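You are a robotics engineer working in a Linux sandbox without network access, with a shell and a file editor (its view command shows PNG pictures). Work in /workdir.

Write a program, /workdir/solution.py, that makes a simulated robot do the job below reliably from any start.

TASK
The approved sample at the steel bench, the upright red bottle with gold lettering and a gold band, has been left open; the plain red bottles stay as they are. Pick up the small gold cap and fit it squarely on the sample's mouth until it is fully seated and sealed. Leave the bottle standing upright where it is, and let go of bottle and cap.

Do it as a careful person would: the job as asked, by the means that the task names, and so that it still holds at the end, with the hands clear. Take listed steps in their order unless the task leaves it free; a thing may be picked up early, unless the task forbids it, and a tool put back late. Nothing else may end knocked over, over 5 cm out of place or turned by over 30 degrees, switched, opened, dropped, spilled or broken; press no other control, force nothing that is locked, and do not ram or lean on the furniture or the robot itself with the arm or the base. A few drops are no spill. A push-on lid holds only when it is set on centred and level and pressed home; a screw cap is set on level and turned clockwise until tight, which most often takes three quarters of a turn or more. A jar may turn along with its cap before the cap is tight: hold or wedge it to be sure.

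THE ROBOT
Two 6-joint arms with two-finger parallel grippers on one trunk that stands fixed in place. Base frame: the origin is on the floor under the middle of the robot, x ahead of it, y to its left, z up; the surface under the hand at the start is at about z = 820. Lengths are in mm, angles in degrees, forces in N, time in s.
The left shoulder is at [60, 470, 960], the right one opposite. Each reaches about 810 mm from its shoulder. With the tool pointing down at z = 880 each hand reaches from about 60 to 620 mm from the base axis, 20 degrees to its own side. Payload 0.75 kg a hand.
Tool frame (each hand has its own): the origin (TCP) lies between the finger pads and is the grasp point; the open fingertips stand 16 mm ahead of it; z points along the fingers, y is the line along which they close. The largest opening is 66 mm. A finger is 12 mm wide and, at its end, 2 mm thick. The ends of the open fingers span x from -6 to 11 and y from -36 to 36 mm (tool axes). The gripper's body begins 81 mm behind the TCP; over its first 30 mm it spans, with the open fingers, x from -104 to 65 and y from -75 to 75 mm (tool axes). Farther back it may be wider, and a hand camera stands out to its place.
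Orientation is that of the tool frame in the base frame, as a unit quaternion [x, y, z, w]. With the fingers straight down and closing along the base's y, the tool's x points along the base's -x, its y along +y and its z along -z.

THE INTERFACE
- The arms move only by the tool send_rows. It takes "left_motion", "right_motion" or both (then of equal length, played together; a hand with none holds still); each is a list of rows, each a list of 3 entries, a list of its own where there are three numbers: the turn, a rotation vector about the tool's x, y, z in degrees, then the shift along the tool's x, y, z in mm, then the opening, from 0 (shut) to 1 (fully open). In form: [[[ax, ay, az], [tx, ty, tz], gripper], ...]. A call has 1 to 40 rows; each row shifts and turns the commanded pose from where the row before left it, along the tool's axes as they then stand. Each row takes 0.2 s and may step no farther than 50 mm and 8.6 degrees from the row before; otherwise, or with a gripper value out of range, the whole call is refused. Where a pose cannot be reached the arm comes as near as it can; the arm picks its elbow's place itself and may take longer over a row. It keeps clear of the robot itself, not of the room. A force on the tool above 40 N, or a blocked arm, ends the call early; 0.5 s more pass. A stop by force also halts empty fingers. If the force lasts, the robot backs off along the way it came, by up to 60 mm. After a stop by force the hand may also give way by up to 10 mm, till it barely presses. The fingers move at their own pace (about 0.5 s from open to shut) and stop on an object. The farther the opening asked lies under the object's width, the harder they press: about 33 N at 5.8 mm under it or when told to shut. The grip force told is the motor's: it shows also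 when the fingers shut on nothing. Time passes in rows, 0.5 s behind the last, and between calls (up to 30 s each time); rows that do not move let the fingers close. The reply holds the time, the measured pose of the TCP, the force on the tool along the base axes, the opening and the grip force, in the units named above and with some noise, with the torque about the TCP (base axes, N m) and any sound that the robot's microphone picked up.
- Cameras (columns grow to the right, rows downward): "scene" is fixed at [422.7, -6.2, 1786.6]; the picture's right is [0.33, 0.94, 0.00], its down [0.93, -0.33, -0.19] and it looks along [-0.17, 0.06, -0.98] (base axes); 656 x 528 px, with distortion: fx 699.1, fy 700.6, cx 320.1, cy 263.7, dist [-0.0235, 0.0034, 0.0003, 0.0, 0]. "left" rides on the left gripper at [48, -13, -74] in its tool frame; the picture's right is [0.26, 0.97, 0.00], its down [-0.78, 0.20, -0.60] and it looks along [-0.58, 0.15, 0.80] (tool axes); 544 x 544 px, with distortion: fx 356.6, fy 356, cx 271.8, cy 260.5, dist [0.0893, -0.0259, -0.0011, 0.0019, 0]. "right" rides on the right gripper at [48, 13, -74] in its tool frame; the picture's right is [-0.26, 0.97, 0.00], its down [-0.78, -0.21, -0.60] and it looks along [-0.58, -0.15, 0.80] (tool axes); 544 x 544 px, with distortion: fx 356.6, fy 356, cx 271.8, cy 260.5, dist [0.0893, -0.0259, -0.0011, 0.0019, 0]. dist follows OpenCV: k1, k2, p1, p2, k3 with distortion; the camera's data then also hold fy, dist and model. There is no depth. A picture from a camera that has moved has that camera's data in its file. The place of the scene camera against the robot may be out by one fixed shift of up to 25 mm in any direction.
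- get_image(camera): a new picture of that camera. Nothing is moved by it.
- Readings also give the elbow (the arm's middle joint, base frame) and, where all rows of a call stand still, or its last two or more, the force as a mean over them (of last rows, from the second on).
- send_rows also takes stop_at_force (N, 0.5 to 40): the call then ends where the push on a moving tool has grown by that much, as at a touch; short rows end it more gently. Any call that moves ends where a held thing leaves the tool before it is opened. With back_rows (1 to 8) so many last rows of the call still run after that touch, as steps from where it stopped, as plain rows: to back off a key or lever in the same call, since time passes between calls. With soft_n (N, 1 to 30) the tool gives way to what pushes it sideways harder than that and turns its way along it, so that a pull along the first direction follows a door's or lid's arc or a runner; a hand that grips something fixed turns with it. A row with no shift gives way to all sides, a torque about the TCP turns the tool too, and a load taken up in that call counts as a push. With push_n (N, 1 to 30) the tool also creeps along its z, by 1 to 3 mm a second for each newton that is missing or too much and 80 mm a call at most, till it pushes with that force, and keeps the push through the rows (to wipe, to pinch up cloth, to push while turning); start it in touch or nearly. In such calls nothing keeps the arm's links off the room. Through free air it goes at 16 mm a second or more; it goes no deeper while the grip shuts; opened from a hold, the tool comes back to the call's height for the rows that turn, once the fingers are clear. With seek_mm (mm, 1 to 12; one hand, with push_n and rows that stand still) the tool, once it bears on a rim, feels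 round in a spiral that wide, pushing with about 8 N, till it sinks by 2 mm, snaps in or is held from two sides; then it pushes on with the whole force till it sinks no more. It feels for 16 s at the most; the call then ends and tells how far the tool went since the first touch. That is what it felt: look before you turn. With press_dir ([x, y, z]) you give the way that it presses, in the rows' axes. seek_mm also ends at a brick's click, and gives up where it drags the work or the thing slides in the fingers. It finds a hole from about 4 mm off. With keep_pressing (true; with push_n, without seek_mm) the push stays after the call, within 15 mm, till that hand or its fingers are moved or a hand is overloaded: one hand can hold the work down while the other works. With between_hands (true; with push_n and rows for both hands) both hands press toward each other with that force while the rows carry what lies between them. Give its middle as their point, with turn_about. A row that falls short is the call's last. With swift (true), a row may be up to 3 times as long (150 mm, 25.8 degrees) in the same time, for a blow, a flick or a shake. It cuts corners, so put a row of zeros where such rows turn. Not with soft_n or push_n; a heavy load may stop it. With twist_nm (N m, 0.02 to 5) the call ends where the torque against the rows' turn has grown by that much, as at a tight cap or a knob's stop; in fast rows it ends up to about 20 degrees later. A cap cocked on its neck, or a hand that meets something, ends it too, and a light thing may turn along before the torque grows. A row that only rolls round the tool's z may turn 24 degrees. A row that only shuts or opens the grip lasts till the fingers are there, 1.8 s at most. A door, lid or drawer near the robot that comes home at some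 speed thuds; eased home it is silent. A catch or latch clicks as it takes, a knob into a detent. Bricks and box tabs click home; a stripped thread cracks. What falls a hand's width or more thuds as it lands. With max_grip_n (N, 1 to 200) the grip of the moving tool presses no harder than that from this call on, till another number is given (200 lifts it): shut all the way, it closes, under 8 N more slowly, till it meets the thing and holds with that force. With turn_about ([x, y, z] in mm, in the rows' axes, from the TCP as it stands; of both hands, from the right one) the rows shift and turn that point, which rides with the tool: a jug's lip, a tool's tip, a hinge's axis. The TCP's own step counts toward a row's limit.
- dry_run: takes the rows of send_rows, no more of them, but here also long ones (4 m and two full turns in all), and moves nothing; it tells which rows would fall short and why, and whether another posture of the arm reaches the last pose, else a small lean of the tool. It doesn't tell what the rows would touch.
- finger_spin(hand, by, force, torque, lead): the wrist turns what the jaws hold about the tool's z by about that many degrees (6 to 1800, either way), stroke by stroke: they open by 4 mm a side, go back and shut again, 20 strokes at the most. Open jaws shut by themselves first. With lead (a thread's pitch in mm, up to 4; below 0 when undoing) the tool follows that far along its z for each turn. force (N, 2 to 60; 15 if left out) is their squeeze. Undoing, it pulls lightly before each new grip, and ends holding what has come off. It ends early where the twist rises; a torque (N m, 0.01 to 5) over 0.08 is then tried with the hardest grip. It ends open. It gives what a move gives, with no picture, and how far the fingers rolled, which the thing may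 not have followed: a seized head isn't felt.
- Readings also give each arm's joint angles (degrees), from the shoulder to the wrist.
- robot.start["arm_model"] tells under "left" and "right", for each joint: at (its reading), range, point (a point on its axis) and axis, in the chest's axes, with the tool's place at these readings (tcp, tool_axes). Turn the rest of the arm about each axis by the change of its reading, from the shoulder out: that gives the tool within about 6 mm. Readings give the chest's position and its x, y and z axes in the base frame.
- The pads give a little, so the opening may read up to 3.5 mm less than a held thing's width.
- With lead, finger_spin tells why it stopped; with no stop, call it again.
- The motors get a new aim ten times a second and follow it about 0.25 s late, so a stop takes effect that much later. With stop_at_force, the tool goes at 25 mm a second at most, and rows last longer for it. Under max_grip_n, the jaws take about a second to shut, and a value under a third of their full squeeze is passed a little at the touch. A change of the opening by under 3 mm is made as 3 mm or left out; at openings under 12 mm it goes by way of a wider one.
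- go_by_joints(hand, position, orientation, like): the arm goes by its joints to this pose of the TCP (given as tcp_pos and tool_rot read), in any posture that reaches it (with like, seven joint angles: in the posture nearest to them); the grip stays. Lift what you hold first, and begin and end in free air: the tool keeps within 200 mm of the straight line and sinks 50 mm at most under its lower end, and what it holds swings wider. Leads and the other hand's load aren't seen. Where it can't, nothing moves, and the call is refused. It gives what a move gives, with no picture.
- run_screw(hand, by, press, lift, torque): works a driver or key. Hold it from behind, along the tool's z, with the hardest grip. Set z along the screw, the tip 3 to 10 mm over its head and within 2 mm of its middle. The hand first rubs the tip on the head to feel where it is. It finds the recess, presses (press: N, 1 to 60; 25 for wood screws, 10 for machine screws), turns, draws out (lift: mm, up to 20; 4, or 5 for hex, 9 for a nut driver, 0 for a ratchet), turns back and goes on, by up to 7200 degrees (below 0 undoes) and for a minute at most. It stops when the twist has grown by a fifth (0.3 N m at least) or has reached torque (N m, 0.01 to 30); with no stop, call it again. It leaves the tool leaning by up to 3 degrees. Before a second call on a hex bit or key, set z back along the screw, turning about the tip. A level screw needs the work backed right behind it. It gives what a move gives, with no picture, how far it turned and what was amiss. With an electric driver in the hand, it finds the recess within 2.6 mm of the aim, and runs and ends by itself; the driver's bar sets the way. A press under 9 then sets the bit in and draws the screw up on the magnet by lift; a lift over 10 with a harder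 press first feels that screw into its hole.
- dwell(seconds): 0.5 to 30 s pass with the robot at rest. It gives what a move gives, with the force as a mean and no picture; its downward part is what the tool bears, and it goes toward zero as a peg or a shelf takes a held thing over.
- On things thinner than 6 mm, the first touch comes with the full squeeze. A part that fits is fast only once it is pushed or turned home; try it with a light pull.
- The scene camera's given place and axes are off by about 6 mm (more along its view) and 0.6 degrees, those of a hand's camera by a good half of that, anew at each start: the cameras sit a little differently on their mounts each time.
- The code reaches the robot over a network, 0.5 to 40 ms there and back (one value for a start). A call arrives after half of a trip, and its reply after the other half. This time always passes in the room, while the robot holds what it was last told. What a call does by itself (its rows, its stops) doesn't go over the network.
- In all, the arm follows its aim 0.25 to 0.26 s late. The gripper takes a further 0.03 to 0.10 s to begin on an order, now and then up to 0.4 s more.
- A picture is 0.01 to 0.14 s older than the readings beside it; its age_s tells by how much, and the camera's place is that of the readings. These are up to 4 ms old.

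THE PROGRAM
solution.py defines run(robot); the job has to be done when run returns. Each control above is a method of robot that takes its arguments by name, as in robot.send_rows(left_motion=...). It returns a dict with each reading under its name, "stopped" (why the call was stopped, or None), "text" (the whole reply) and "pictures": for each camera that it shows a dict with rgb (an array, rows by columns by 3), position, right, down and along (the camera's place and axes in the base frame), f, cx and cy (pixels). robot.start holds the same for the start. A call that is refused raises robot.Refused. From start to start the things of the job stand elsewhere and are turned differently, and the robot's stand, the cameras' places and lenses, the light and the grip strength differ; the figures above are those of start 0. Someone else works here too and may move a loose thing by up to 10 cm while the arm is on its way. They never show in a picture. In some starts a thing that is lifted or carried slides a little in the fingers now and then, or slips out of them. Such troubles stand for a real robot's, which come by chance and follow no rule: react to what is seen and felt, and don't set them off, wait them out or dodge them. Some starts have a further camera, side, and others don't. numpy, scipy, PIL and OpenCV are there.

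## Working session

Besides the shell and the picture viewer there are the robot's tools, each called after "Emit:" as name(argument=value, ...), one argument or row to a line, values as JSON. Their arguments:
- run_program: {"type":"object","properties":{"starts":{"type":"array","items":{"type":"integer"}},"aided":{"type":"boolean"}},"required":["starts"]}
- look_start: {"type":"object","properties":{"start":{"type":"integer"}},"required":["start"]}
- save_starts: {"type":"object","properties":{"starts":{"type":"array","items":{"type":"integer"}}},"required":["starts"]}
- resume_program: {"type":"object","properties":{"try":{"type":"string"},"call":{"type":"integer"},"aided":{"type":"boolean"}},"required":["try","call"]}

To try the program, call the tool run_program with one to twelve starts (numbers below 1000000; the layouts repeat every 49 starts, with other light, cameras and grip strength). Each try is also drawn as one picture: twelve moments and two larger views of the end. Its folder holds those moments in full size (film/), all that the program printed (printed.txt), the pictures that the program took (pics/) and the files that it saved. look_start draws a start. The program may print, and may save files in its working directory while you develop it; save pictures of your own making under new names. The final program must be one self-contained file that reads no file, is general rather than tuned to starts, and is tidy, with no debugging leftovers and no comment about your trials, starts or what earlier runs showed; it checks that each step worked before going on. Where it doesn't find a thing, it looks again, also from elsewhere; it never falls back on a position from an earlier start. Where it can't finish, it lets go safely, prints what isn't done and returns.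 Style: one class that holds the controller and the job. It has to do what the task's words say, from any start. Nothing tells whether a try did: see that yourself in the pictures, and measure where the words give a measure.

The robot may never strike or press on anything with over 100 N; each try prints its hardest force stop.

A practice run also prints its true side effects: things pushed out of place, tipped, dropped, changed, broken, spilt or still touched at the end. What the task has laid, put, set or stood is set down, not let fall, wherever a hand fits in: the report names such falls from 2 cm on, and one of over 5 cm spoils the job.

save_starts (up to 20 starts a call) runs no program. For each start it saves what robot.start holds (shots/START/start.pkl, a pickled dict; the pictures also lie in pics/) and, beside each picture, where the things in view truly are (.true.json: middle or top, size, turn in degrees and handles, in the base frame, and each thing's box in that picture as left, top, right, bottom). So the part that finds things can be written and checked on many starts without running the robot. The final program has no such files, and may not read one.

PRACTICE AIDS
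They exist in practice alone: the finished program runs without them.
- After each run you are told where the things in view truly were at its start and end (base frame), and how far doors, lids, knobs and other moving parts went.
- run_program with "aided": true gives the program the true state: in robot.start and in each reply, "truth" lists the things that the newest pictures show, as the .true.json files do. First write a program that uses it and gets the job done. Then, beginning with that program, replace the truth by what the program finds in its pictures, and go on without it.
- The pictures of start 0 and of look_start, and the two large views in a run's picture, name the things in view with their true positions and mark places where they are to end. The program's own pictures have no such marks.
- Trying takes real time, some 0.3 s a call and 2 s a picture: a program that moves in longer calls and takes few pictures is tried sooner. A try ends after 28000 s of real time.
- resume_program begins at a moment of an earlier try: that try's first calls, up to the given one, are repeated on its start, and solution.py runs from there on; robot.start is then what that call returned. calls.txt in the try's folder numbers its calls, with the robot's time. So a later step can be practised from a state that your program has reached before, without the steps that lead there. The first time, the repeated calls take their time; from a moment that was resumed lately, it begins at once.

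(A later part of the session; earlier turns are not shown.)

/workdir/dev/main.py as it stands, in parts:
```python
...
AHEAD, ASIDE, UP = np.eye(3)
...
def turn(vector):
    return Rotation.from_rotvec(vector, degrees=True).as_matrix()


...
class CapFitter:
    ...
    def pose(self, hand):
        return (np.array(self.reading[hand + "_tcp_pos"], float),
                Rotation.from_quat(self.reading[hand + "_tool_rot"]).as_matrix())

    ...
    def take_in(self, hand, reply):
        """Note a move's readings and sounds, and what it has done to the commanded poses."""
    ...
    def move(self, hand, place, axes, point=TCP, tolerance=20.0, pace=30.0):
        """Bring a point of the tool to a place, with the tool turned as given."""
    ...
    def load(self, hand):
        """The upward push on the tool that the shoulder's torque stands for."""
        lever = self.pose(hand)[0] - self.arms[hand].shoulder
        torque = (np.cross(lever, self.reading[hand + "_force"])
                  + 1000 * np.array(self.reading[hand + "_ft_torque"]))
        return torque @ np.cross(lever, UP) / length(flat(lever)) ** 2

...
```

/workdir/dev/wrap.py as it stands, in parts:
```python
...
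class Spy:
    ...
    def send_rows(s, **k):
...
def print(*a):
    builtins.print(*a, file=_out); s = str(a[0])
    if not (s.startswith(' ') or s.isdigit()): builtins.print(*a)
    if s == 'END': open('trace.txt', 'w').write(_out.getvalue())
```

Emit:
run_program(
  starts=[268053,376151,724185,988430,882588,776039,683904,967327,555987,30614,881368,488440],
  aided=true,
)

```text
start 268053: the program ran to its end; ended at 110 s after 87 calls; force stops 0; side effects: none; picture: runs/021_start268053/film.png
truly, at the start (base frame, mm): approved sample bottle middle [354.0, -100.0, 942.0], turned -90.0 degrees; bench scale tare button middle [258.0, -155.0, 839.0], slid to -0.0 (shut 0.0, open 2.0); gold bottle cap middle [414.0, 100.0, 833.0], turned -90.0 degrees; bench scale middle [344.0, -100.0, 829.0], turned -90.0 degrees; plain red bottle middle [539.0, 320.0, 924.0], turned -10.0 degrees; green rubber squeegee middle [524.0, 210.0, 822.0], turned -102.0 degrees
truly, at the end (base frame, mm): approved sample bottle middle [354.0, -100.0, 942.0], turned -90.0 degrees; gold bottle cap middle [354.0, -100.0, 1037.0], turned -111.0 degrees; bench scale tare button middle [258.0, -155.0, 839.0], slid to -0.0 (shut 0.0, open 2.0); bench scale middle [344.0, -100.0, 829.0], turned -90.0 degrees; plain red bottle middle [539.0, 320.0, 924.0], turned -10.0 degrees; gold band decal middle [533.0, -205.0, 820.0], its own corners [[517.0, -131.0, 820.0], [523.0, -281.0, 820.0], [549.0, -280.0, 820.0], [543.0, -130.0, 820.0]], 100% lying open; green rubber squeegee middle [524.0, 210.0, 822.0], turned -102.0 degrees
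truly, parts that move: bench scale tare button slides from 0 (shut) to 2 (open) mm: -0 at the start, -0 to -0 on the way, -0 at the end; conveyor main switch turns from 0 (shut) to 90 (open) degrees: 90 at the start, 90 to 90 on the way, 90 at the end; speed dial turns from 0 (shut) to 180 (open) degrees: 90 at the start, 90 to 90 on the way, 90 at the end; green start key slides from 0 (shut) to 6 (open) mm: -0 at the start, -0 to -0 on the way, -0 at the end; red stop key slides from 0 (shut) to 6 (open) mm: -0 at the start, -0 to -0 on the way, -0 at the end; emergency stop slides from 0 (shut) to 9 (open) mm: 0 at the start, 0 to 0 on the way, 0 at the end
Done: the cap is seated on the sample.
END t 109.6 calls 88 snapped True dips O presses 1 TRUE rel [  0.    0.  -22.5] tilt 0 0 maxtilt 0 stops 0

start 376151: the program ran to its end; ended at 86 s after 66 calls; force stops 0; side effects: none; picture: runs/021_start376151/film.png
truly, at the start (base frame, mm): approved sample bottle middle [390.0, -41.0, 942.0], turned -90.0 degrees; bench scale tare button middle [294.0, -96.0, 839.0], slid to -0.0 (shut 0.0, open 2.0); bench scale middle [380.0, -41.0, 829.0], turned -90.0 degrees; gold bottle cap middle [450.0, 159.0, 833.0], turned -90.0 degrees; gold band decal middle [533.0, -205.0, 820.0], its own corners [[517.0, -130.0, 820.0], [523.0, -280.0, 820.0], [549.0, -280.0, 820.0], [543.0, -130.0, 820.0]], 100% lying open
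truly, at the end (base frame, mm): approved sample bottle middle [389.0, -39.0, 942.0], turned -90.0 degrees; gold bottle cap middle [389.0, -39.0, 1037.0], turned -110.0 degrees; bench scale tare button middle [294.0, -96.0, 839.0], slid to -0.0 (shut 0.0, open 2.0); bench scale middle [380.0, -41.0, 829.0], turned -90.0 degrees; plain red bottle middle [575.0, 379.0, 924.0], turned -10.0 degrees; gold band decal middle [533.0, -205.0, 820.0], its own corners [[517.0, -130.0, 820.0], [523.0, -280.0, 820.0], [549.0, -280.0, 820.0], [543.0, -130.0, 820.0]], 100% lying open
truly, parts that move: bench scale tare button slides from 0 (shut) to 2 (open) mm: -0 at the start, -0 to -0 on the way, -0 at the end; conveyor main switch turns from 0 (shut) to 90 (open) degrees: 90 at the start, 90 to 90 on the way, 90 at the end; speed dial turns from 0 (shut) to 180 (open) degrees: 90 at the start, 90 to 90 on the way, 90 at the end; green start key slides from 0 (shut) to 6 (open) mm: -0 at the start, -0 to -0 on the way, -0 at the end; red stop key slides from 0 (shut) to 6 (open) mm: -0 at the start, -0 to -0 on the way, -0 at the end; emergency stop slides from 0 (shut) to 9 (open) mm: 0 at the start, 0 to 0 on the way, 0 at the end
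Done: the cap is seated on the sample.
END t 86.1 calls 67 snapped True dips O presses 0 TRUE rel [  0.    0.  -22.5] tilt 0 0 maxtilt 0 stops 0

start 724185: the program ran to its end; ended at 106 s after 83 calls; force stops 0; side effects: none; picture: runs/021_start724185/film.png
truly, at the start (base frame, mm): approved sample bottle middle [340.0, -50.0, 942.0], turned -90.0 degrees; bench scale tare button middle [244.0, -105.0, 839.0], slid to -0.0 (shut 0.0, open 2.0); bench scale middle [330.0, -50.0, 829.0], turned -90.0 degrees; gold bottle cap middle [400.0, 150.0, 833.0], turned -90.0 degrees; gold band decal middle [483.0, -255.0, 820.0], its own corners [[467.0, -180.0, 820.0], [473.0, -330.0, 820.0], [499.0, -330.0, 820.0], [493.0, -180.0, 820.0]], 100% lying open; plain red bottle middle [525.0, 370.0, 924.0], turned -10.0 degrees; green rubber squeegee middle [510.0, 260.0, 822.0], turned -102.0 degrees; gold band decal middle [526.0, -255.0, 820.0], its own corners [[513.0, -180.0, 820.0], [513.0, -330.0, 820.0], [539.0, -330.0, 820.0], [539.0, -180.0, 820.0]], 100% lying open
truly, at the end (base frame, mm): approved sample bottle middle [340.0, -50.0, 942.0], turned -90.0 degrees; gold bottle cap middle [340.0, -50.0, 1037.0], turned -109.0 degrees; bench scale tare button middle [244.0, -105.0, 839.0], slid to -0.0 (shut 0.0, open 2.0); bench scale middle [330.0, -50.0, 829.0], turned -90.0 degrees; plain red bottle middle [525.0, 370.0, 924.0], turned -10.0 degrees; gold band decal middle [483.0, -255.0, 820.0], its own corners [[467.0, -180.0, 820.0], [473.0, -330.0, 820.0], [499.0, -330.0, 820.0], [493.0, -180.0, 820.0]], 100% lying open; green rubber squeegee middle [510.0, 260.0, 822.0], turned -102.0 degrees; gold band decal middle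 [526.0, -255.0, 820.0], its own corners [[513.0, -180.0, 820.0], [513.0, -330.0, 820.0], [539.0, -330.0, 820.0], [539.0, -180.0, 820.0]], 100% lying open; film with spare decals middle [528.0, -285.0, 820.0], its own corners [[461.0, -165.0, 820.0], [460.0, -405.0, 820.0], [595.0, -405.0, 820.0], [596.0, -165.0, 820.0]], 100% lying open; gold name decal middle [526.0, -372.0, 820.0], its own corners [[476.0, -357.0, 820.0], [478.0, -393.0, 820.0], [576.0, -387.0, 820.0], [574.0, -351.0, 820.0]], 100% lying open
truly, parts that move: bench scale tare button slides from 0 (shut) to 2 (open) mm: -0 at the start, -0 to -0 on the way, -0 at the end; conveyor main switch turns from 0 (shut) to 90 (open) degrees: 90 at the start, 90 to 90 on the way, 90 at the end; speed dial turns from 0 (shut) to 180 (open) degrees: 90 at the start, 90 to 90 on the way, 90 at the end; green start key slides from 0 (shut) to 6 (open) mm: -0 at the start, -0 to -0 on the way, -0 at the end; red stop key slides from 0 (shut) to 6 (open) mm: -0 at the start, -0 to -0 on the way, -0 at the end; emergency stop slides from 0 (shut) to 9 (open) mm: 0 at the start, 0 to 0 on the way, 0 at the end
Done: the cap is seated on the sample.
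END t 105.9 calls 84 snapped True dips O presses 1 TRUE rel [  0.    0.  -22.5] tilt 0 0 maxtilt 1 stops 0

start 988430: the program ran to its end; ended at 84 s after 64 calls; force stops 0; side effects: none; picture: runs/021_start988430/film.png
truly, at the start (base frame, mm): approved sample bottle middle [390.0, -78.0, 942.0], turned -90.0 degrees; bench scale tare button middle [294.0, -133.0, 839.0], slid to -0.0 (shut 0.0, open 2.0); bench scale middle [380.0, -78.0, 829.0], turned -90.0 degrees; gold bottle cap middle [450.0, 122.0, 833.0], turned -90.0 degrees
truly, at the end (base frame, mm): approved sample bottle middle [388.0, -79.0, 942.0], turned -90.0 degrees; gold bottle cap middle [388.0, -79.0, 1037.0], turned -108.0 degrees; bench scale tare button middle [294.0, -133.0, 839.0], slid to -0.0 (shut 0.0, open 2.0); bench scale middle [380.0, -78.0, 829.0], turned -90.0 degrees; plain red bottle middle [575.0, 342.0, 924.0], turned -10.0 degrees; gold band decal middle [533.0, -305.0, 820.0], its own corners [[517.0, -230.0, 820.0], [523.0, -380.0, 820.0], [549.0, -380.0, 820.0], [543.0, -230.0, 820.0]], 100% lying open
truly, parts that move: bench scale tare button slides from 0 (shut) to 2 (open) mm: -0 at the start, -0 to -0 on the way, -0 at the end; conveyor main switch turns from 0 (shut) to 90 (open) degrees: 90 at the start, 90 to 90 on the way, 90 at the end; speed dial turns from 0 (shut) to 180 (open) degrees: 90 at the start, 90 to 90 on the way, 90 at the end; green start key slides from 0 (shut) to 6 (open) mm: -0 at the start, -0 to -0 on the way, -0 at the end; red stop key slides from 0 (shut) to 6 (open) mm: -0 at the start, -0 to -0 on the way, -0 at the end
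Done: the cap is seated on the sample.
END t 84.4 calls 65 snapped True dips O presses 0 TRUE rel [  0.    0.  -22.5] tilt 0 0 maxtilt 1 stops 0

start 882588: the program ran to its end; ended at 85 s after 65 calls; force stops 0; side effects: none; picture: runs/021_start882588/film.png
truly, at the start (base frame, mm): approved sample bottle middle [390.0, -56.0, 942.0], turned -90.0 degrees; bench scale tare button middle [294.0, -111.0, 839.0], slid to -0.0 (shut 0.0, open 2.0); bench scale middle [380.0, -56.0, 829.0], turned -90.0 degrees; gold bottle cap middle [450.0, 144.0, 833.0], turned -90.0 degrees
truly, at the end (base frame, mm): approved sample bottle middle [390.0, -56.0, 942.0], turned -90.0 degrees; gold bottle cap middle [390.0, -56.0, 1037.0], turned -108.0 degrees; bench scale tare button middle [294.0, -111.0, 839.0], slid to -0.0 (shut 0.0, open 2.0); bench scale middle [380.0, -56.0, 829.0], turned -90.0 degrees; plain red bottle middle [575.0, 364.0, 924.0], turned -10.0 degrees; gold band decal middle [533.0, -255.0, 820.0], its own corners [[517.0, -180.0, 820.0], [523.0, -330.0, 820.0], [549.0, -330.0, 820.0], [543.0, -180.0, 820.0]], 100% lying open
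truly, parts that move: bench scale tare button slides from 0 (shut) to 2 (open) mm: -0 at the start, -0 to -0 on the way, -0 at the end; conveyor main switch turns from 0 (shut) to 90 (open) degrees: 90 at the start, 90 to 90 on the way, 90 at the end; speed dial turns from 0 (shut) to 180 (open) degrees: 90 at the start, 90 to 90 on the way, 90 at the end; green start key slides from 0 (shut) to 6 (open) mm: -0 at the start, -0 to -0 on the way, -0 at the end; red stop key slides from 0 (shut) to 6 (open) mm: -0 at the start, -0 to -0 on the way, -0 at the end; emergency stop slides from 0 (shut) to 9 (open) mm: 0 at the start, 0 to 0 on the way, 0 at the end
Done: the cap is seated on the sample.
END t 84.7 calls 66 snapped True dips O presses 0 TRUE rel [  0.    0.  -22.5] tilt 0 0 maxtilt 0 stops 0

start 776039: the program ran to its end; ended at 107 s after 85 calls; force stops 0; side effects: none; picture: runs/021_start776039/film.png
truly, at the start (base frame, mm): approved sample bottle middle [340.0, -14.0, 942.0], turned -90.0 degrees; bench scale tare button middle [244.0, -69.0, 839.0], slid to -0.0 (shut 0.0, open 2.0); bench scale middle [330.0, -14.0, 829.0], turned -90.0 degrees; gold bottle cap middle [400.0, 186.0, 833.0], turned -90.0 degrees; plain red bottle middle [525.0, 406.0, 924.0], turned -10.0 degrees; green rubber squeegee middle [510.0, 296.0, 822.0], turned -102.0 degrees; gold band decal middle [483.0, -255.0, 820.0], its own corners [[467.0, -180.0, 820.0], [473.0, -330.0, 820.0], [499.0, -330.0, 820.0], [493.0, -180.0, 820.0]], 100% lying open; steel water bowl middle [585.0, 136.0, 850.0], turned -90.0 degrees; plain red bottle middle [640.0, 316.0, 924.0], turned -90.0 degrees
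truly, at the end (base frame, mm): approved sample bottle middle [340.0, -14.0, 942.0], turned -90.0 degrees; gold bottle cap middle [340.0, -14.0, 1037.0], turned -110.0 degrees; bench scale tare button middle [244.0, -69.0, 839.0], slid to -0.0 (shut 0.0, open 2.0); plain red bottle middle [525.0, 406.0, 924.0], turned -10.0 degrees; bench scale middle [330.0, -14.0, 829.0], turned -90.0 degrees; gold band decal middle [483.0, -255.0, 820.0], its own corners [[467.0, -180.0, 820.0], [473.0, -330.0, 820.0], [499.0, -330.0, 820.0], [493.0, -180.0, 820.0]], 100% lying open; green rubber squeegee middle [510.0, 296.0, 822.0], turned -102.0 degrees; gold band decal middle [526.0, -255.0, 820.0], its own corners [[513.0, -180.0, 820.0], [513.0, -330.0, 820.0], [539.0, -330.0, 820.0], [539.0, -180.0, 820.0]], 100% lying open; film with spare decals middle [528.0, -285.0, 820.0], its own corners [[461.0, -165.0, 820.0], [460.0, -405.0, 820.0], [595.0, -405.0, 820.0], [596.0, -165.0, 820.0]], 100% lying open
truly, parts that move: bench scale tare button slides from 0 (shut) to 2 (open) mm: -0 at the start, -0 to -0 on the way, -0 at the end; conveyor main switch turns from 0 (shut) to 90 (open) degrees: 90 at the start, 90 to 90 on the way, 90 at the end; speed dial turns from 0 (shut) to 180 (open) degrees: 90 at the start, 90 to 90 on the way, 90 at the end
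Done: the cap is seated on the sample.
END t 106.5 calls 86 snapped True dips O presses 1 TRUE rel [  0.    0.  -22.5] tilt 0 0 maxtilt 0 stops 0

start 683904: the program ran to its end; ended at 127 s after 97 calls; force stops 0; side effects: none; picture: runs/021_start683904/film.png
truly, at the start (base frame, mm): approved sample bottle middle [440.0, -142.0, 942.0], turned -90.0 degrees; bench scale tare button middle [344.0, -197.0, 839.0], slid to -0.0 (shut 0.0, open 2.0); bench scale middle [430.0, -142.0, 829.0], turned -90.0 degrees; gold bottle cap middle [500.0, 58.0, 833.0], turned -90.0 degrees
truly, at the end (base frame, mm): approved sample bottle middle [440.0, -142.0, 942.0], turned -90.0 degrees; gold bottle cap middle [440.0, -142.0, 1037.0], turned -96.0 degrees; bench scale tare button middle [344.0, -197.0, 839.0], slid to -0.0 (shut 0.0, open 2.0); bench scale middle [430.0, -142.0, 829.0], turned -90.0 degrees
truly, parts that move: bench scale tare button slides from 0 (shut) to 2 (open) mm: -0 at the start, -0 to -0 on the way, -0 at the end; conveyor main switch turns from 0 (shut) to 90 (open) degrees: 90 at the start, 90 to 90 on the way, 90 at the end; speed dial turns from 0 (shut) to 180 (open) degrees: 90 at the start, 90 to 90 on the way, 90 at the end; green start key slides from 0 (shut) to 6 (open) mm: -0 at the start, -0 to -0 on the way, -0 at the end; red stop key slides from 0 (shut) to 6 (open) mm: -0 at the start, -0 to -0 on the way, -0 at the end; emergency stop slides from 0 (shut) to 9 (open) mm: 0 at the start, 0 to 0 on the way, 0 at the end
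Done: the cap is seated on the sample.
END t 127.1 calls 98 snapped True dips O presses 0 TRUE rel [  0.    0.  -22.5] tilt 0 0 maxtilt 1 stops 0

start 967327: the program ran to its end; ended at 76 s after 59 calls; force stops 0; side effects: none; picture: runs/021_start967327/film.png
truly, at the start (base frame, mm): approved sample bottle middle [390.0, -85.0, 942.0], turned -90.0 degrees; bench scale tare button middle [294.0, -140.0, 839.0], slid to -0.0 (shut 0.0, open 2.0); bench scale middle [380.0, -85.0, 829.0], turned -90.0 degrees; gold bottle cap middle [450.0, 115.0, 833.0], turned -90.0 degrees; plain red bottle middle [575.0, 335.0, 924.0], turned -10.0 degrees
truly, at the end (base frame, mm): approved sample bottle middle [390.0, -85.0, 942.0], turned -90.0 degrees; gold bottle cap middle [390.0, -85.0, 1037.0], turned -107.0 degrees; bench scale tare button middle [294.0, -140.0, 839.0], slid to -0.0 (shut 0.0, open 2.0); bench scale middle [380.0, -85.0, 829.0], turned -90.0 degrees; plain red bottle middle [575.0, 335.0, 924.0], turned -10.0 degrees; gold band decal middle [533.0, -255.0, 820.0], its own corners [[517.0, -181.0, 820.0], [523.0, -331.0, 820.0], [549.0, -330.0, 820.0], [543.0, -180.0, 820.0]], 100% lying open
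truly, parts that move: bench scale tare button slides from 0 (shut) to 2 (open) mm: -0 at the start, -0 to -0 on the way, -0 at the end; conveyor main switch turns from 0 (shut) to 90 (open) degrees: 90 at the start, 90 to 90 on the way, 90 at the end; speed dial turns from 0 (shut) to 180 (open) degrees: 90 at the start, 90 to 90 on the way, 90 at the end; green start key slides from 0 (shut) to 6 (open) mm: -0 at the start, -0 to -0 on the way, -0 at the end; red stop key slides from 0 (shut) to 6 (open) mm: -0 at the start, -0 to -0 on the way, -0 at the end; emergency stop slides from 0 (shut) to 9 (open) mm: 0 at the start, 0 to 0 on the way, 0 at the end
Done: the cap is seated on the sample.
END t 76.1 calls 60 snapped True dips O presses 0 TRUE rel [  0.    0.  -22.5] tilt 0 0 maxtilt 1 stops 0

start 555987: the program ran to its end; ended at 81 s after 65 calls; force stops 0; side effects: none; picture: runs/021_start555987/film.png
truly, at the start (base frame, mm): approved sample bottle middle [340.0, -45.0, 942.0], turned -90.0 degrees; bench scale tare button middle [244.0, -100.0, 839.0], slid to -0.0 (shut 0.0, open 2.0); bench scale middle [330.0, -45.0, 829.0], turned -90.0 degrees; gold bottle cap middle [400.0, 155.0, 833.0], turned -90.0 degrees; gold band decal middle [483.0, -255.0, 820.0], its own corners [[467.0, -180.0, 820.0], [473.0, -330.0, 820.0], [499.0, -330.0, 820.0], [493.0, -180.0, 820.0]], 100% lying open; plain red bottle middle [525.0, 375.0, 924.0], turned -10.0 degrees; green rubber squeegee middle [510.0, 265.0, 822.0], turned -102.0 degrees; steel water bowl middle [585.0, 105.0, 850.0], turned -90.0 degrees; gold band decal middle [526.0, -255.0, 820.0], its own corners [[513.0, -180.0, 820.0], [513.0, -330.0, 820.0], [539.0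, -330.0, 820.0], [539.0, -180.0, 820.0]], 100% lying open
truly, at the end (base frame, mm): approved sample bottle middle [340.0, -45.0, 942.0], turned -90.0 degrees; gold bottle cap middle [340.0, -45.0, 1037.0], turned -108.0 degrees; bench scale tare button middle [244.0, -100.0, 839.0], slid to -0.0 (shut 0.0, open 2.0); plain red bottle middle [525.0, 375.0, 924.0], turned -10.0 degrees; bench scale middle [330.0, -45.0, 829.0], turned -90.0 degrees; gold band decal middle [483.0, -255.0, 820.0], its own corners [[467.0, -180.0, 820.0], [473.0, -330.0, 820.0], [499.0, -330.0, 820.0], [493.0, -180.0, 820.0]], 100% lying open; green rubber squeegee middle [510.0, 265.0, 822.0], turned -102.0 degrees; gold band decal middle [526.0, -255.0, 820.0], its own corners [[513.0, -180.0, 820.0], [513.0, -330.0, 820.0], [539.0, -330.0, 820.0], [539.0, -180.0, 820.0]], 100% lying open; film with spare decals middle [528.0, -285.0, 820.0], its own corners [[461.0, -165.0, 820.0], [460.0, -405.0, 820.0], [595.0, -405.0, 820.0], [596.0, -165.0, 820.0]], 100% lying open
truly, parts that move: bench scale tare button slides from 0 (shut) to 2 (open) mm: -0 at the start, -0 to -0 on the way, -0 at the end; conveyor main switch turns from 0 (shut) to 90 (open) degrees: 90 at the start, 90 to 90 on the way, 90 at the end; speed dial turns from 0 (shut) to 180 (open) degrees: 90 at the start, 90 to 90 on the way, 90 at the end; green start key slides from 0 (shut) to 6 (open) mm: -0 at the start, -0 to -0 on the way, -0 at the end; red stop key slides from 0 (shut) to 6 (open) mm: -0 at the start, -0 to -0 on the way, -0 at the end
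Done: the cap is seated on the sample.
END t 80.9 calls 66 snapped True dips O presses 0 TRUE rel [  0.    0.  -22.5] tilt 0 0 maxtilt 0 stops 0

start 30614: the program ran to its end; ended at 86 s after 66 calls; force stops 0; side effects: none; picture: runs/021_start30614/film.png
truly, at the start (base frame, mm): approved sample bottle middle [390.0, -64.0, 942.0], turned -90.0 degrees; bench scale tare button middle [294.0, -119.0, 839.0], slid to -0.0 (shut 0.0, open 2.0); bench scale middle [380.0, -64.0, 829.0], turned -90.0 degrees; gold bottle cap middle [450.0, 136.0, 833.0], turned -90.0 degrees; gold band decal middle [533.0, -255.0, 820.0], its own corners [[517.0, -181.0, 820.0], [523.0, -331.0, 820.0], [549.0, -330.0, 820.0], [543.0, -180.0, 820.0]], 100% lying open
truly, at the end (base frame, mm): approved sample bottle middle [390.0, -64.0, 942.0], turned -90.0 degrees; gold bottle cap middle [390.0, -64.0, 1037.0], turned -109.0 degrees; bench scale tare button middle [294.0, -119.0, 839.0], slid to -0.0 (shut 0.0, open 2.0); bench scale middle [380.0, -64.0, 829.0], turned -90.0 degrees; plain red bottle middle [575.0, 356.0, 924.0], turned -10.0 degrees; gold band decal middle [533.0, -255.0, 820.0], its own corners [[517.0, -181.0, 820.0], [523.0, -331.0, 820.0], [549.0, -330.0, 820.0], [543.0, -180.0, 820.0]], 100% lying open
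truly, parts that move: bench scale tare button slides from 0 (shut) to 2 (open) mm: -0 at the start, -0 to -0 on the way, -0 at the end; conveyor main switch turns from 0 (shut) to 90 (open) degrees: 90 at the start, 90 to 90 on the way, 90 at the end; speed dial turns from 0 (shut) to 180 (open) degrees: 90 at the start, 90 to 90 on the way, 90 at the end; green start key slides from 0 (shut) to 6 (open) mm: -0 at the start, -0 to -0 on the way, -0 at the end; red stop key slides from 0 (shut) to 6 (open) mm: -0 at the start, -0 to -0 on the way, -0 at the end; emergency stop slides from 0 (shut) to 9 (open) mm: 0 at the start, 0 to 0 on the way, 0 at the end
Done: the cap is seated on the sample.
END t 85.6 calls 67 snapped True dips O presses 0 TRUE rel [  0.    0.  -22.5] tilt 0 0 maxtilt 0 stops 0

start 881368: the program ran to its end; ended at 109 s after 89 calls; force stops 0; side effects: none; picture: runs/021_start881368/film.png
truly, at the start (base frame, mm): approved sample bottle middle [347.0, -150.0, 942.0], turned -90.0 degrees; bench scale tare button middle [251.0, -205.0, 839.0], slid to -0.0 (shut 0.0, open 2.0); bench scale middle [337.0, -150.0, 829.0], turned -90.0 degrees; plain red bottle middle [532.0, 270.0, 924.0], turned -10.0 degrees; water spray trigger middle [640.0, 635.0, 1000.0], turned to -0.0 degrees (shut 0.0, open 20.0); gold band decal middle [533.0, -255.0, 820.0], its own corners [[517.0, -181.0, 820.0], [523.0, -331.0, 820.0], [549.0, -330.0, 820.0], [543.0, -180.0, 820.0]], 100% lying open; gold bottle cap middle [407.0, 50.0, 833.0], turned -90.0 degrees; gold band decal middle [576.0, -255.0, 820.0], its own corners [[563.0, -180.0, 820.0], [563.0, -330.0, 820.0], [589.0, -330.0, 820.0], [589.0, -180.0, 820.0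]], 100% lying open
truly, at the end (base frame, mm): approved sample bottle middle [347.0, -150.0, 942.0], turned -90.0 degrees; gold bottle cap middle [347.0, -150.0, 1037.0], turned -55.0 degrees; bench scale tare button middle [251.0, -205.0, 839.0], slid to -0.0 (shut 0.0, open 2.0); bench scale middle [337.0, -150.0, 829.0], turned -90.0 degrees; plain red bottle middle [532.0, 270.0, 924.0], turned -10.0 degrees; green rubber squeegee middle [517.0, 160.0, 822.0], turned -102.0 degrees; gold band decal middle [533.0, -255.0, 820.0], its own corners [[517.0, -181.0, 820.0], [523.0, -331.0, 820.0], [549.0, -330.0, 820.0], [543.0, -180.0, 820.0]], 100% lying open
truly, parts that move: bench scale tare button slides from 0 (shut) to 2 (open) mm: -0 at the start, -0 to -0 on the way, -0 at the end; water spray trigger turns from 0 (shut) to 20 (open) degrees: -0 at the start, -0 to -0 on the way, -0 at the end; conveyor main switch turns from 0 (shut) to 90 (open) degrees: 90 at the start, 90 to 90 on the way, 90 at the end; speed dial turns from 0 (shut) to 180 (open) degrees: 90 at the start, 90 to 90 on the way, 90 at the end; green start key slides from 0 (shut) to 6 (open) mm: -0 at the start, -0 to -0 on the way, -0 at the end
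Done: the cap is seated on the sample.
END t 109.4 calls 90 snapped True dips xO presses 0 TRUE rel [  0.    0.  -22.5] tilt 0 0 maxtilt 0 stops 0

start 488440: the program ran to its end; ended at 74 s after 58 calls; force stops 0; side effects: none; picture: runs/021_start488440/film.png
truly, at the start (base frame, mm): approved sample bottle middle [340.0, -68.0, 942.0], turned -90.0 degrees; bench scale tare button middle [244.0, -123.0, 839.0], slid to -0.0 (shut 0.0, open 2.0); bench scale middle [330.0, -68.0, 829.0], turned -90.0 degrees; gold bottle cap middle [400.0, 132.0, 833.0], turned -90.0 degrees; gold band decal middle [483.0, -205.0, 820.0], its own corners [[467.0, -131.0, 820.0], [473.0, -281.0, 820.0], [499.0, -280.0, 820.0], [493.0, -130.0, 820.0]], 100% lying open; plain red bottle middle [525.0, 352.0, 924.0], turned -10.0 degrees; green rubber squeegee middle [510.0, 242.0, 822.0], turned -102.0 degrees; gold band decal middle [526.0, -205.0, 820.0], its own corners [[513.0, -130.0, 820.0], [513.0, -280.0, 820.0], [539.0, -280.0, 820.0], [539.0, -130.0, 820.0]], 100% lying open; steel water bowl middle [585.0, 82.0, 850.0], turned -90.0 degrees; film with spare decals middle [528.0, -235.0, 820.0], its own corners [[460.0, -115.0, 820.0], [460.0, -355.0, 820.0], [595.0, -355.0, 820.0], [595.0, -115.0, 820.0]], 100% lying open
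truly, at the end (base frame, mm): approved sample bottle middle [340.0, -68.0, 942.0], turned -90.0 degrees; gold bottle cap middle [340.0, -68.0, 1037.0], turned -109.0 degrees; bench scale tare button middle [244.0, -123.0, 839.0], slid to -0.0 (shut 0.0, open 2.0); bench scale middle [330.0, -68.0, 829.0], turned -90.0 degrees; plain red bottle middle [525.0, 352.0, 924.0], turned -10.0 degrees; gold band decal middle [483.0, -205.0, 820.0], its own corners [[467.0, -131.0, 820.0], [473.0, -281.0, 820.0], [499.0, -280.0, 820.0], [493.0, -130.0, 820.0]], 100% lying open; green rubber squeegee middle [510.0, 242.0, 822.0], turned -102.0 degrees; film with spare decals middle [528.0, -235.0, 820.0], its own corners [[460.0, -115.0, 820.0], [460.0, -355.0, 820.0], [595.0, -355.0, 820.0], [595.0, -115.0, 820.0]], 100% lying open; gold band decal middle [526.0, -205.0, 820.0], its own corners [[513.0, -130.0, 820.0], [513.0, -280.0, 820.0], [539.0, -280.0, 820.0], [539.0, -130.0, 820.0]], 100% lying open; gold name decal middle [526.0, -322.0, 820.0], its own corners [[476.0, -307.0, 820.0], [478.0, -343.0, 820.0], [576.0, -338.0, 820.0], [574.0, -302.0, 820.0]], 100% lying open
truly, parts that move: bench scale tare button slides from 0 (shut) to 2 (open) mm: -0 at the start, -0 to -0 on the way, -0 at the end; conveyor main switch turns from 0 (shut) to 90 (open) degrees: 90 at the start, 90 to 90 on the way, 90 at the end; speed dial turns from 0 (shut) to 180 (open) degrees: 90 at the start, 90 to 90 on the way, 90 at the end; green start key slides from 0 (shut) to 6 (open) mm: -0 at the start, -0 to -0 on the way, -0 at the end; red stop key slides from 0 (shut) to 6 (open) mm: -0 at the start, -0 to -0 on the way, -0 at the end; emergency stop slides from 0 (shut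) to 9 (open) mm: 0 at the start, 0 to 0 on the way, 0 at the end
Done: the cap is seated on the sample.
END t 74.0 calls 59 snapped True dips O presses 0 TRUE rel [  0.    0.  -22.5] tilt 0 0 maxtilt 0 stops 0
```

```bash
cd /workdir && cat > dev/fault.py <<'E'

# ---- development only: fault injection ----
_Dev = Dev
class Dev(_Dev):
    def __init__(s, robot):
        super().__init__(robot)
        s.rng = np.random.default_rng(int(abs(sum(robot.start['left_tcp_pos']) * 10)))
        s.mode = MODES[s.rng.integers(len(MODES))]; s.done = False
        print('MODE', s.mode)
    def drop(s):
        s.done = True; h = s.carrier
        z = [0, 0, 0]
        s.take_in(h, s.robot.send_rows(**{h + '_motion': [[z, z, 0.65]] * 3 + [[z, z, 0.0]] * 5}))
    def see_held_cap(s, v):
        if s.mode == 'top' and not s.done: s.drop()
        return super().see_held_cap(v)
    def centre(s, h):
        if s.mode == 'near' and not s.done: s.drop()
        m = super().centre(h)
        if s.mode == 'hover' and not s.done: s.drop()
        return m
    def rise(s, h):
        if s.mode == 'low' and s.carrier and not s.done:
            p, a = s.pose(h); s.move(h, p + 120 * UP, a); s.drop()
        super().rise(h)
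    def spot_cap(s, h, place):
        if s.mode == 'moved' and not s.done:
            s.done = True; place = place + turn(UP * s.rng.uniform(60, 200)) @ (95 * AHEAD)
        return super().spot_cap(h, place)
    def advance(s):
        print('ADV cap', s.robot.cap and (s.robot.cap['centre'], s.robot.cap['tilt']))
        return super().advance()
MODES = ['top', 'near', 'hover', 'low', 'moved']
MOST_STEPS = 5
E
cat dev/main.py dev/wrap.py dev/fault.py > solution.py; python - <<'E'
import pickle,glob,numpy as np
M=['top', 'near', 'hover', 'low', 'moved']
for i in range(0,40):
    try: s=pickle.load(open(f'/workdir/shots/{i}/start.pkl','rb'))
    except Exception as e: continue
    print(i,M[np.random.default_rng(int(abs(sum(s['left_tcp_pos'])*10))).integers(5)],end='; ')
E
```

```text
0 moved; 1 low; 2 top; 3 near; 4 moved; 5 top; 6 moved; 7 near; 8 low; 9 hover; 10 low; 11 moved; 12 near; 13 near; 14 low; 15 hover; 16 low; 17 hover; 18 low; 19 near; 20 low; 21 low; 22 top; 23 moved; 24 hover; 25 moved; 26 hover; 27 near; 28 top; 29 hover; 30 top; 31 moved; 32 hover; 33 near; 34 moved; 35 near; 36 hover; 37 near; 38 near; 39 moved; 
```

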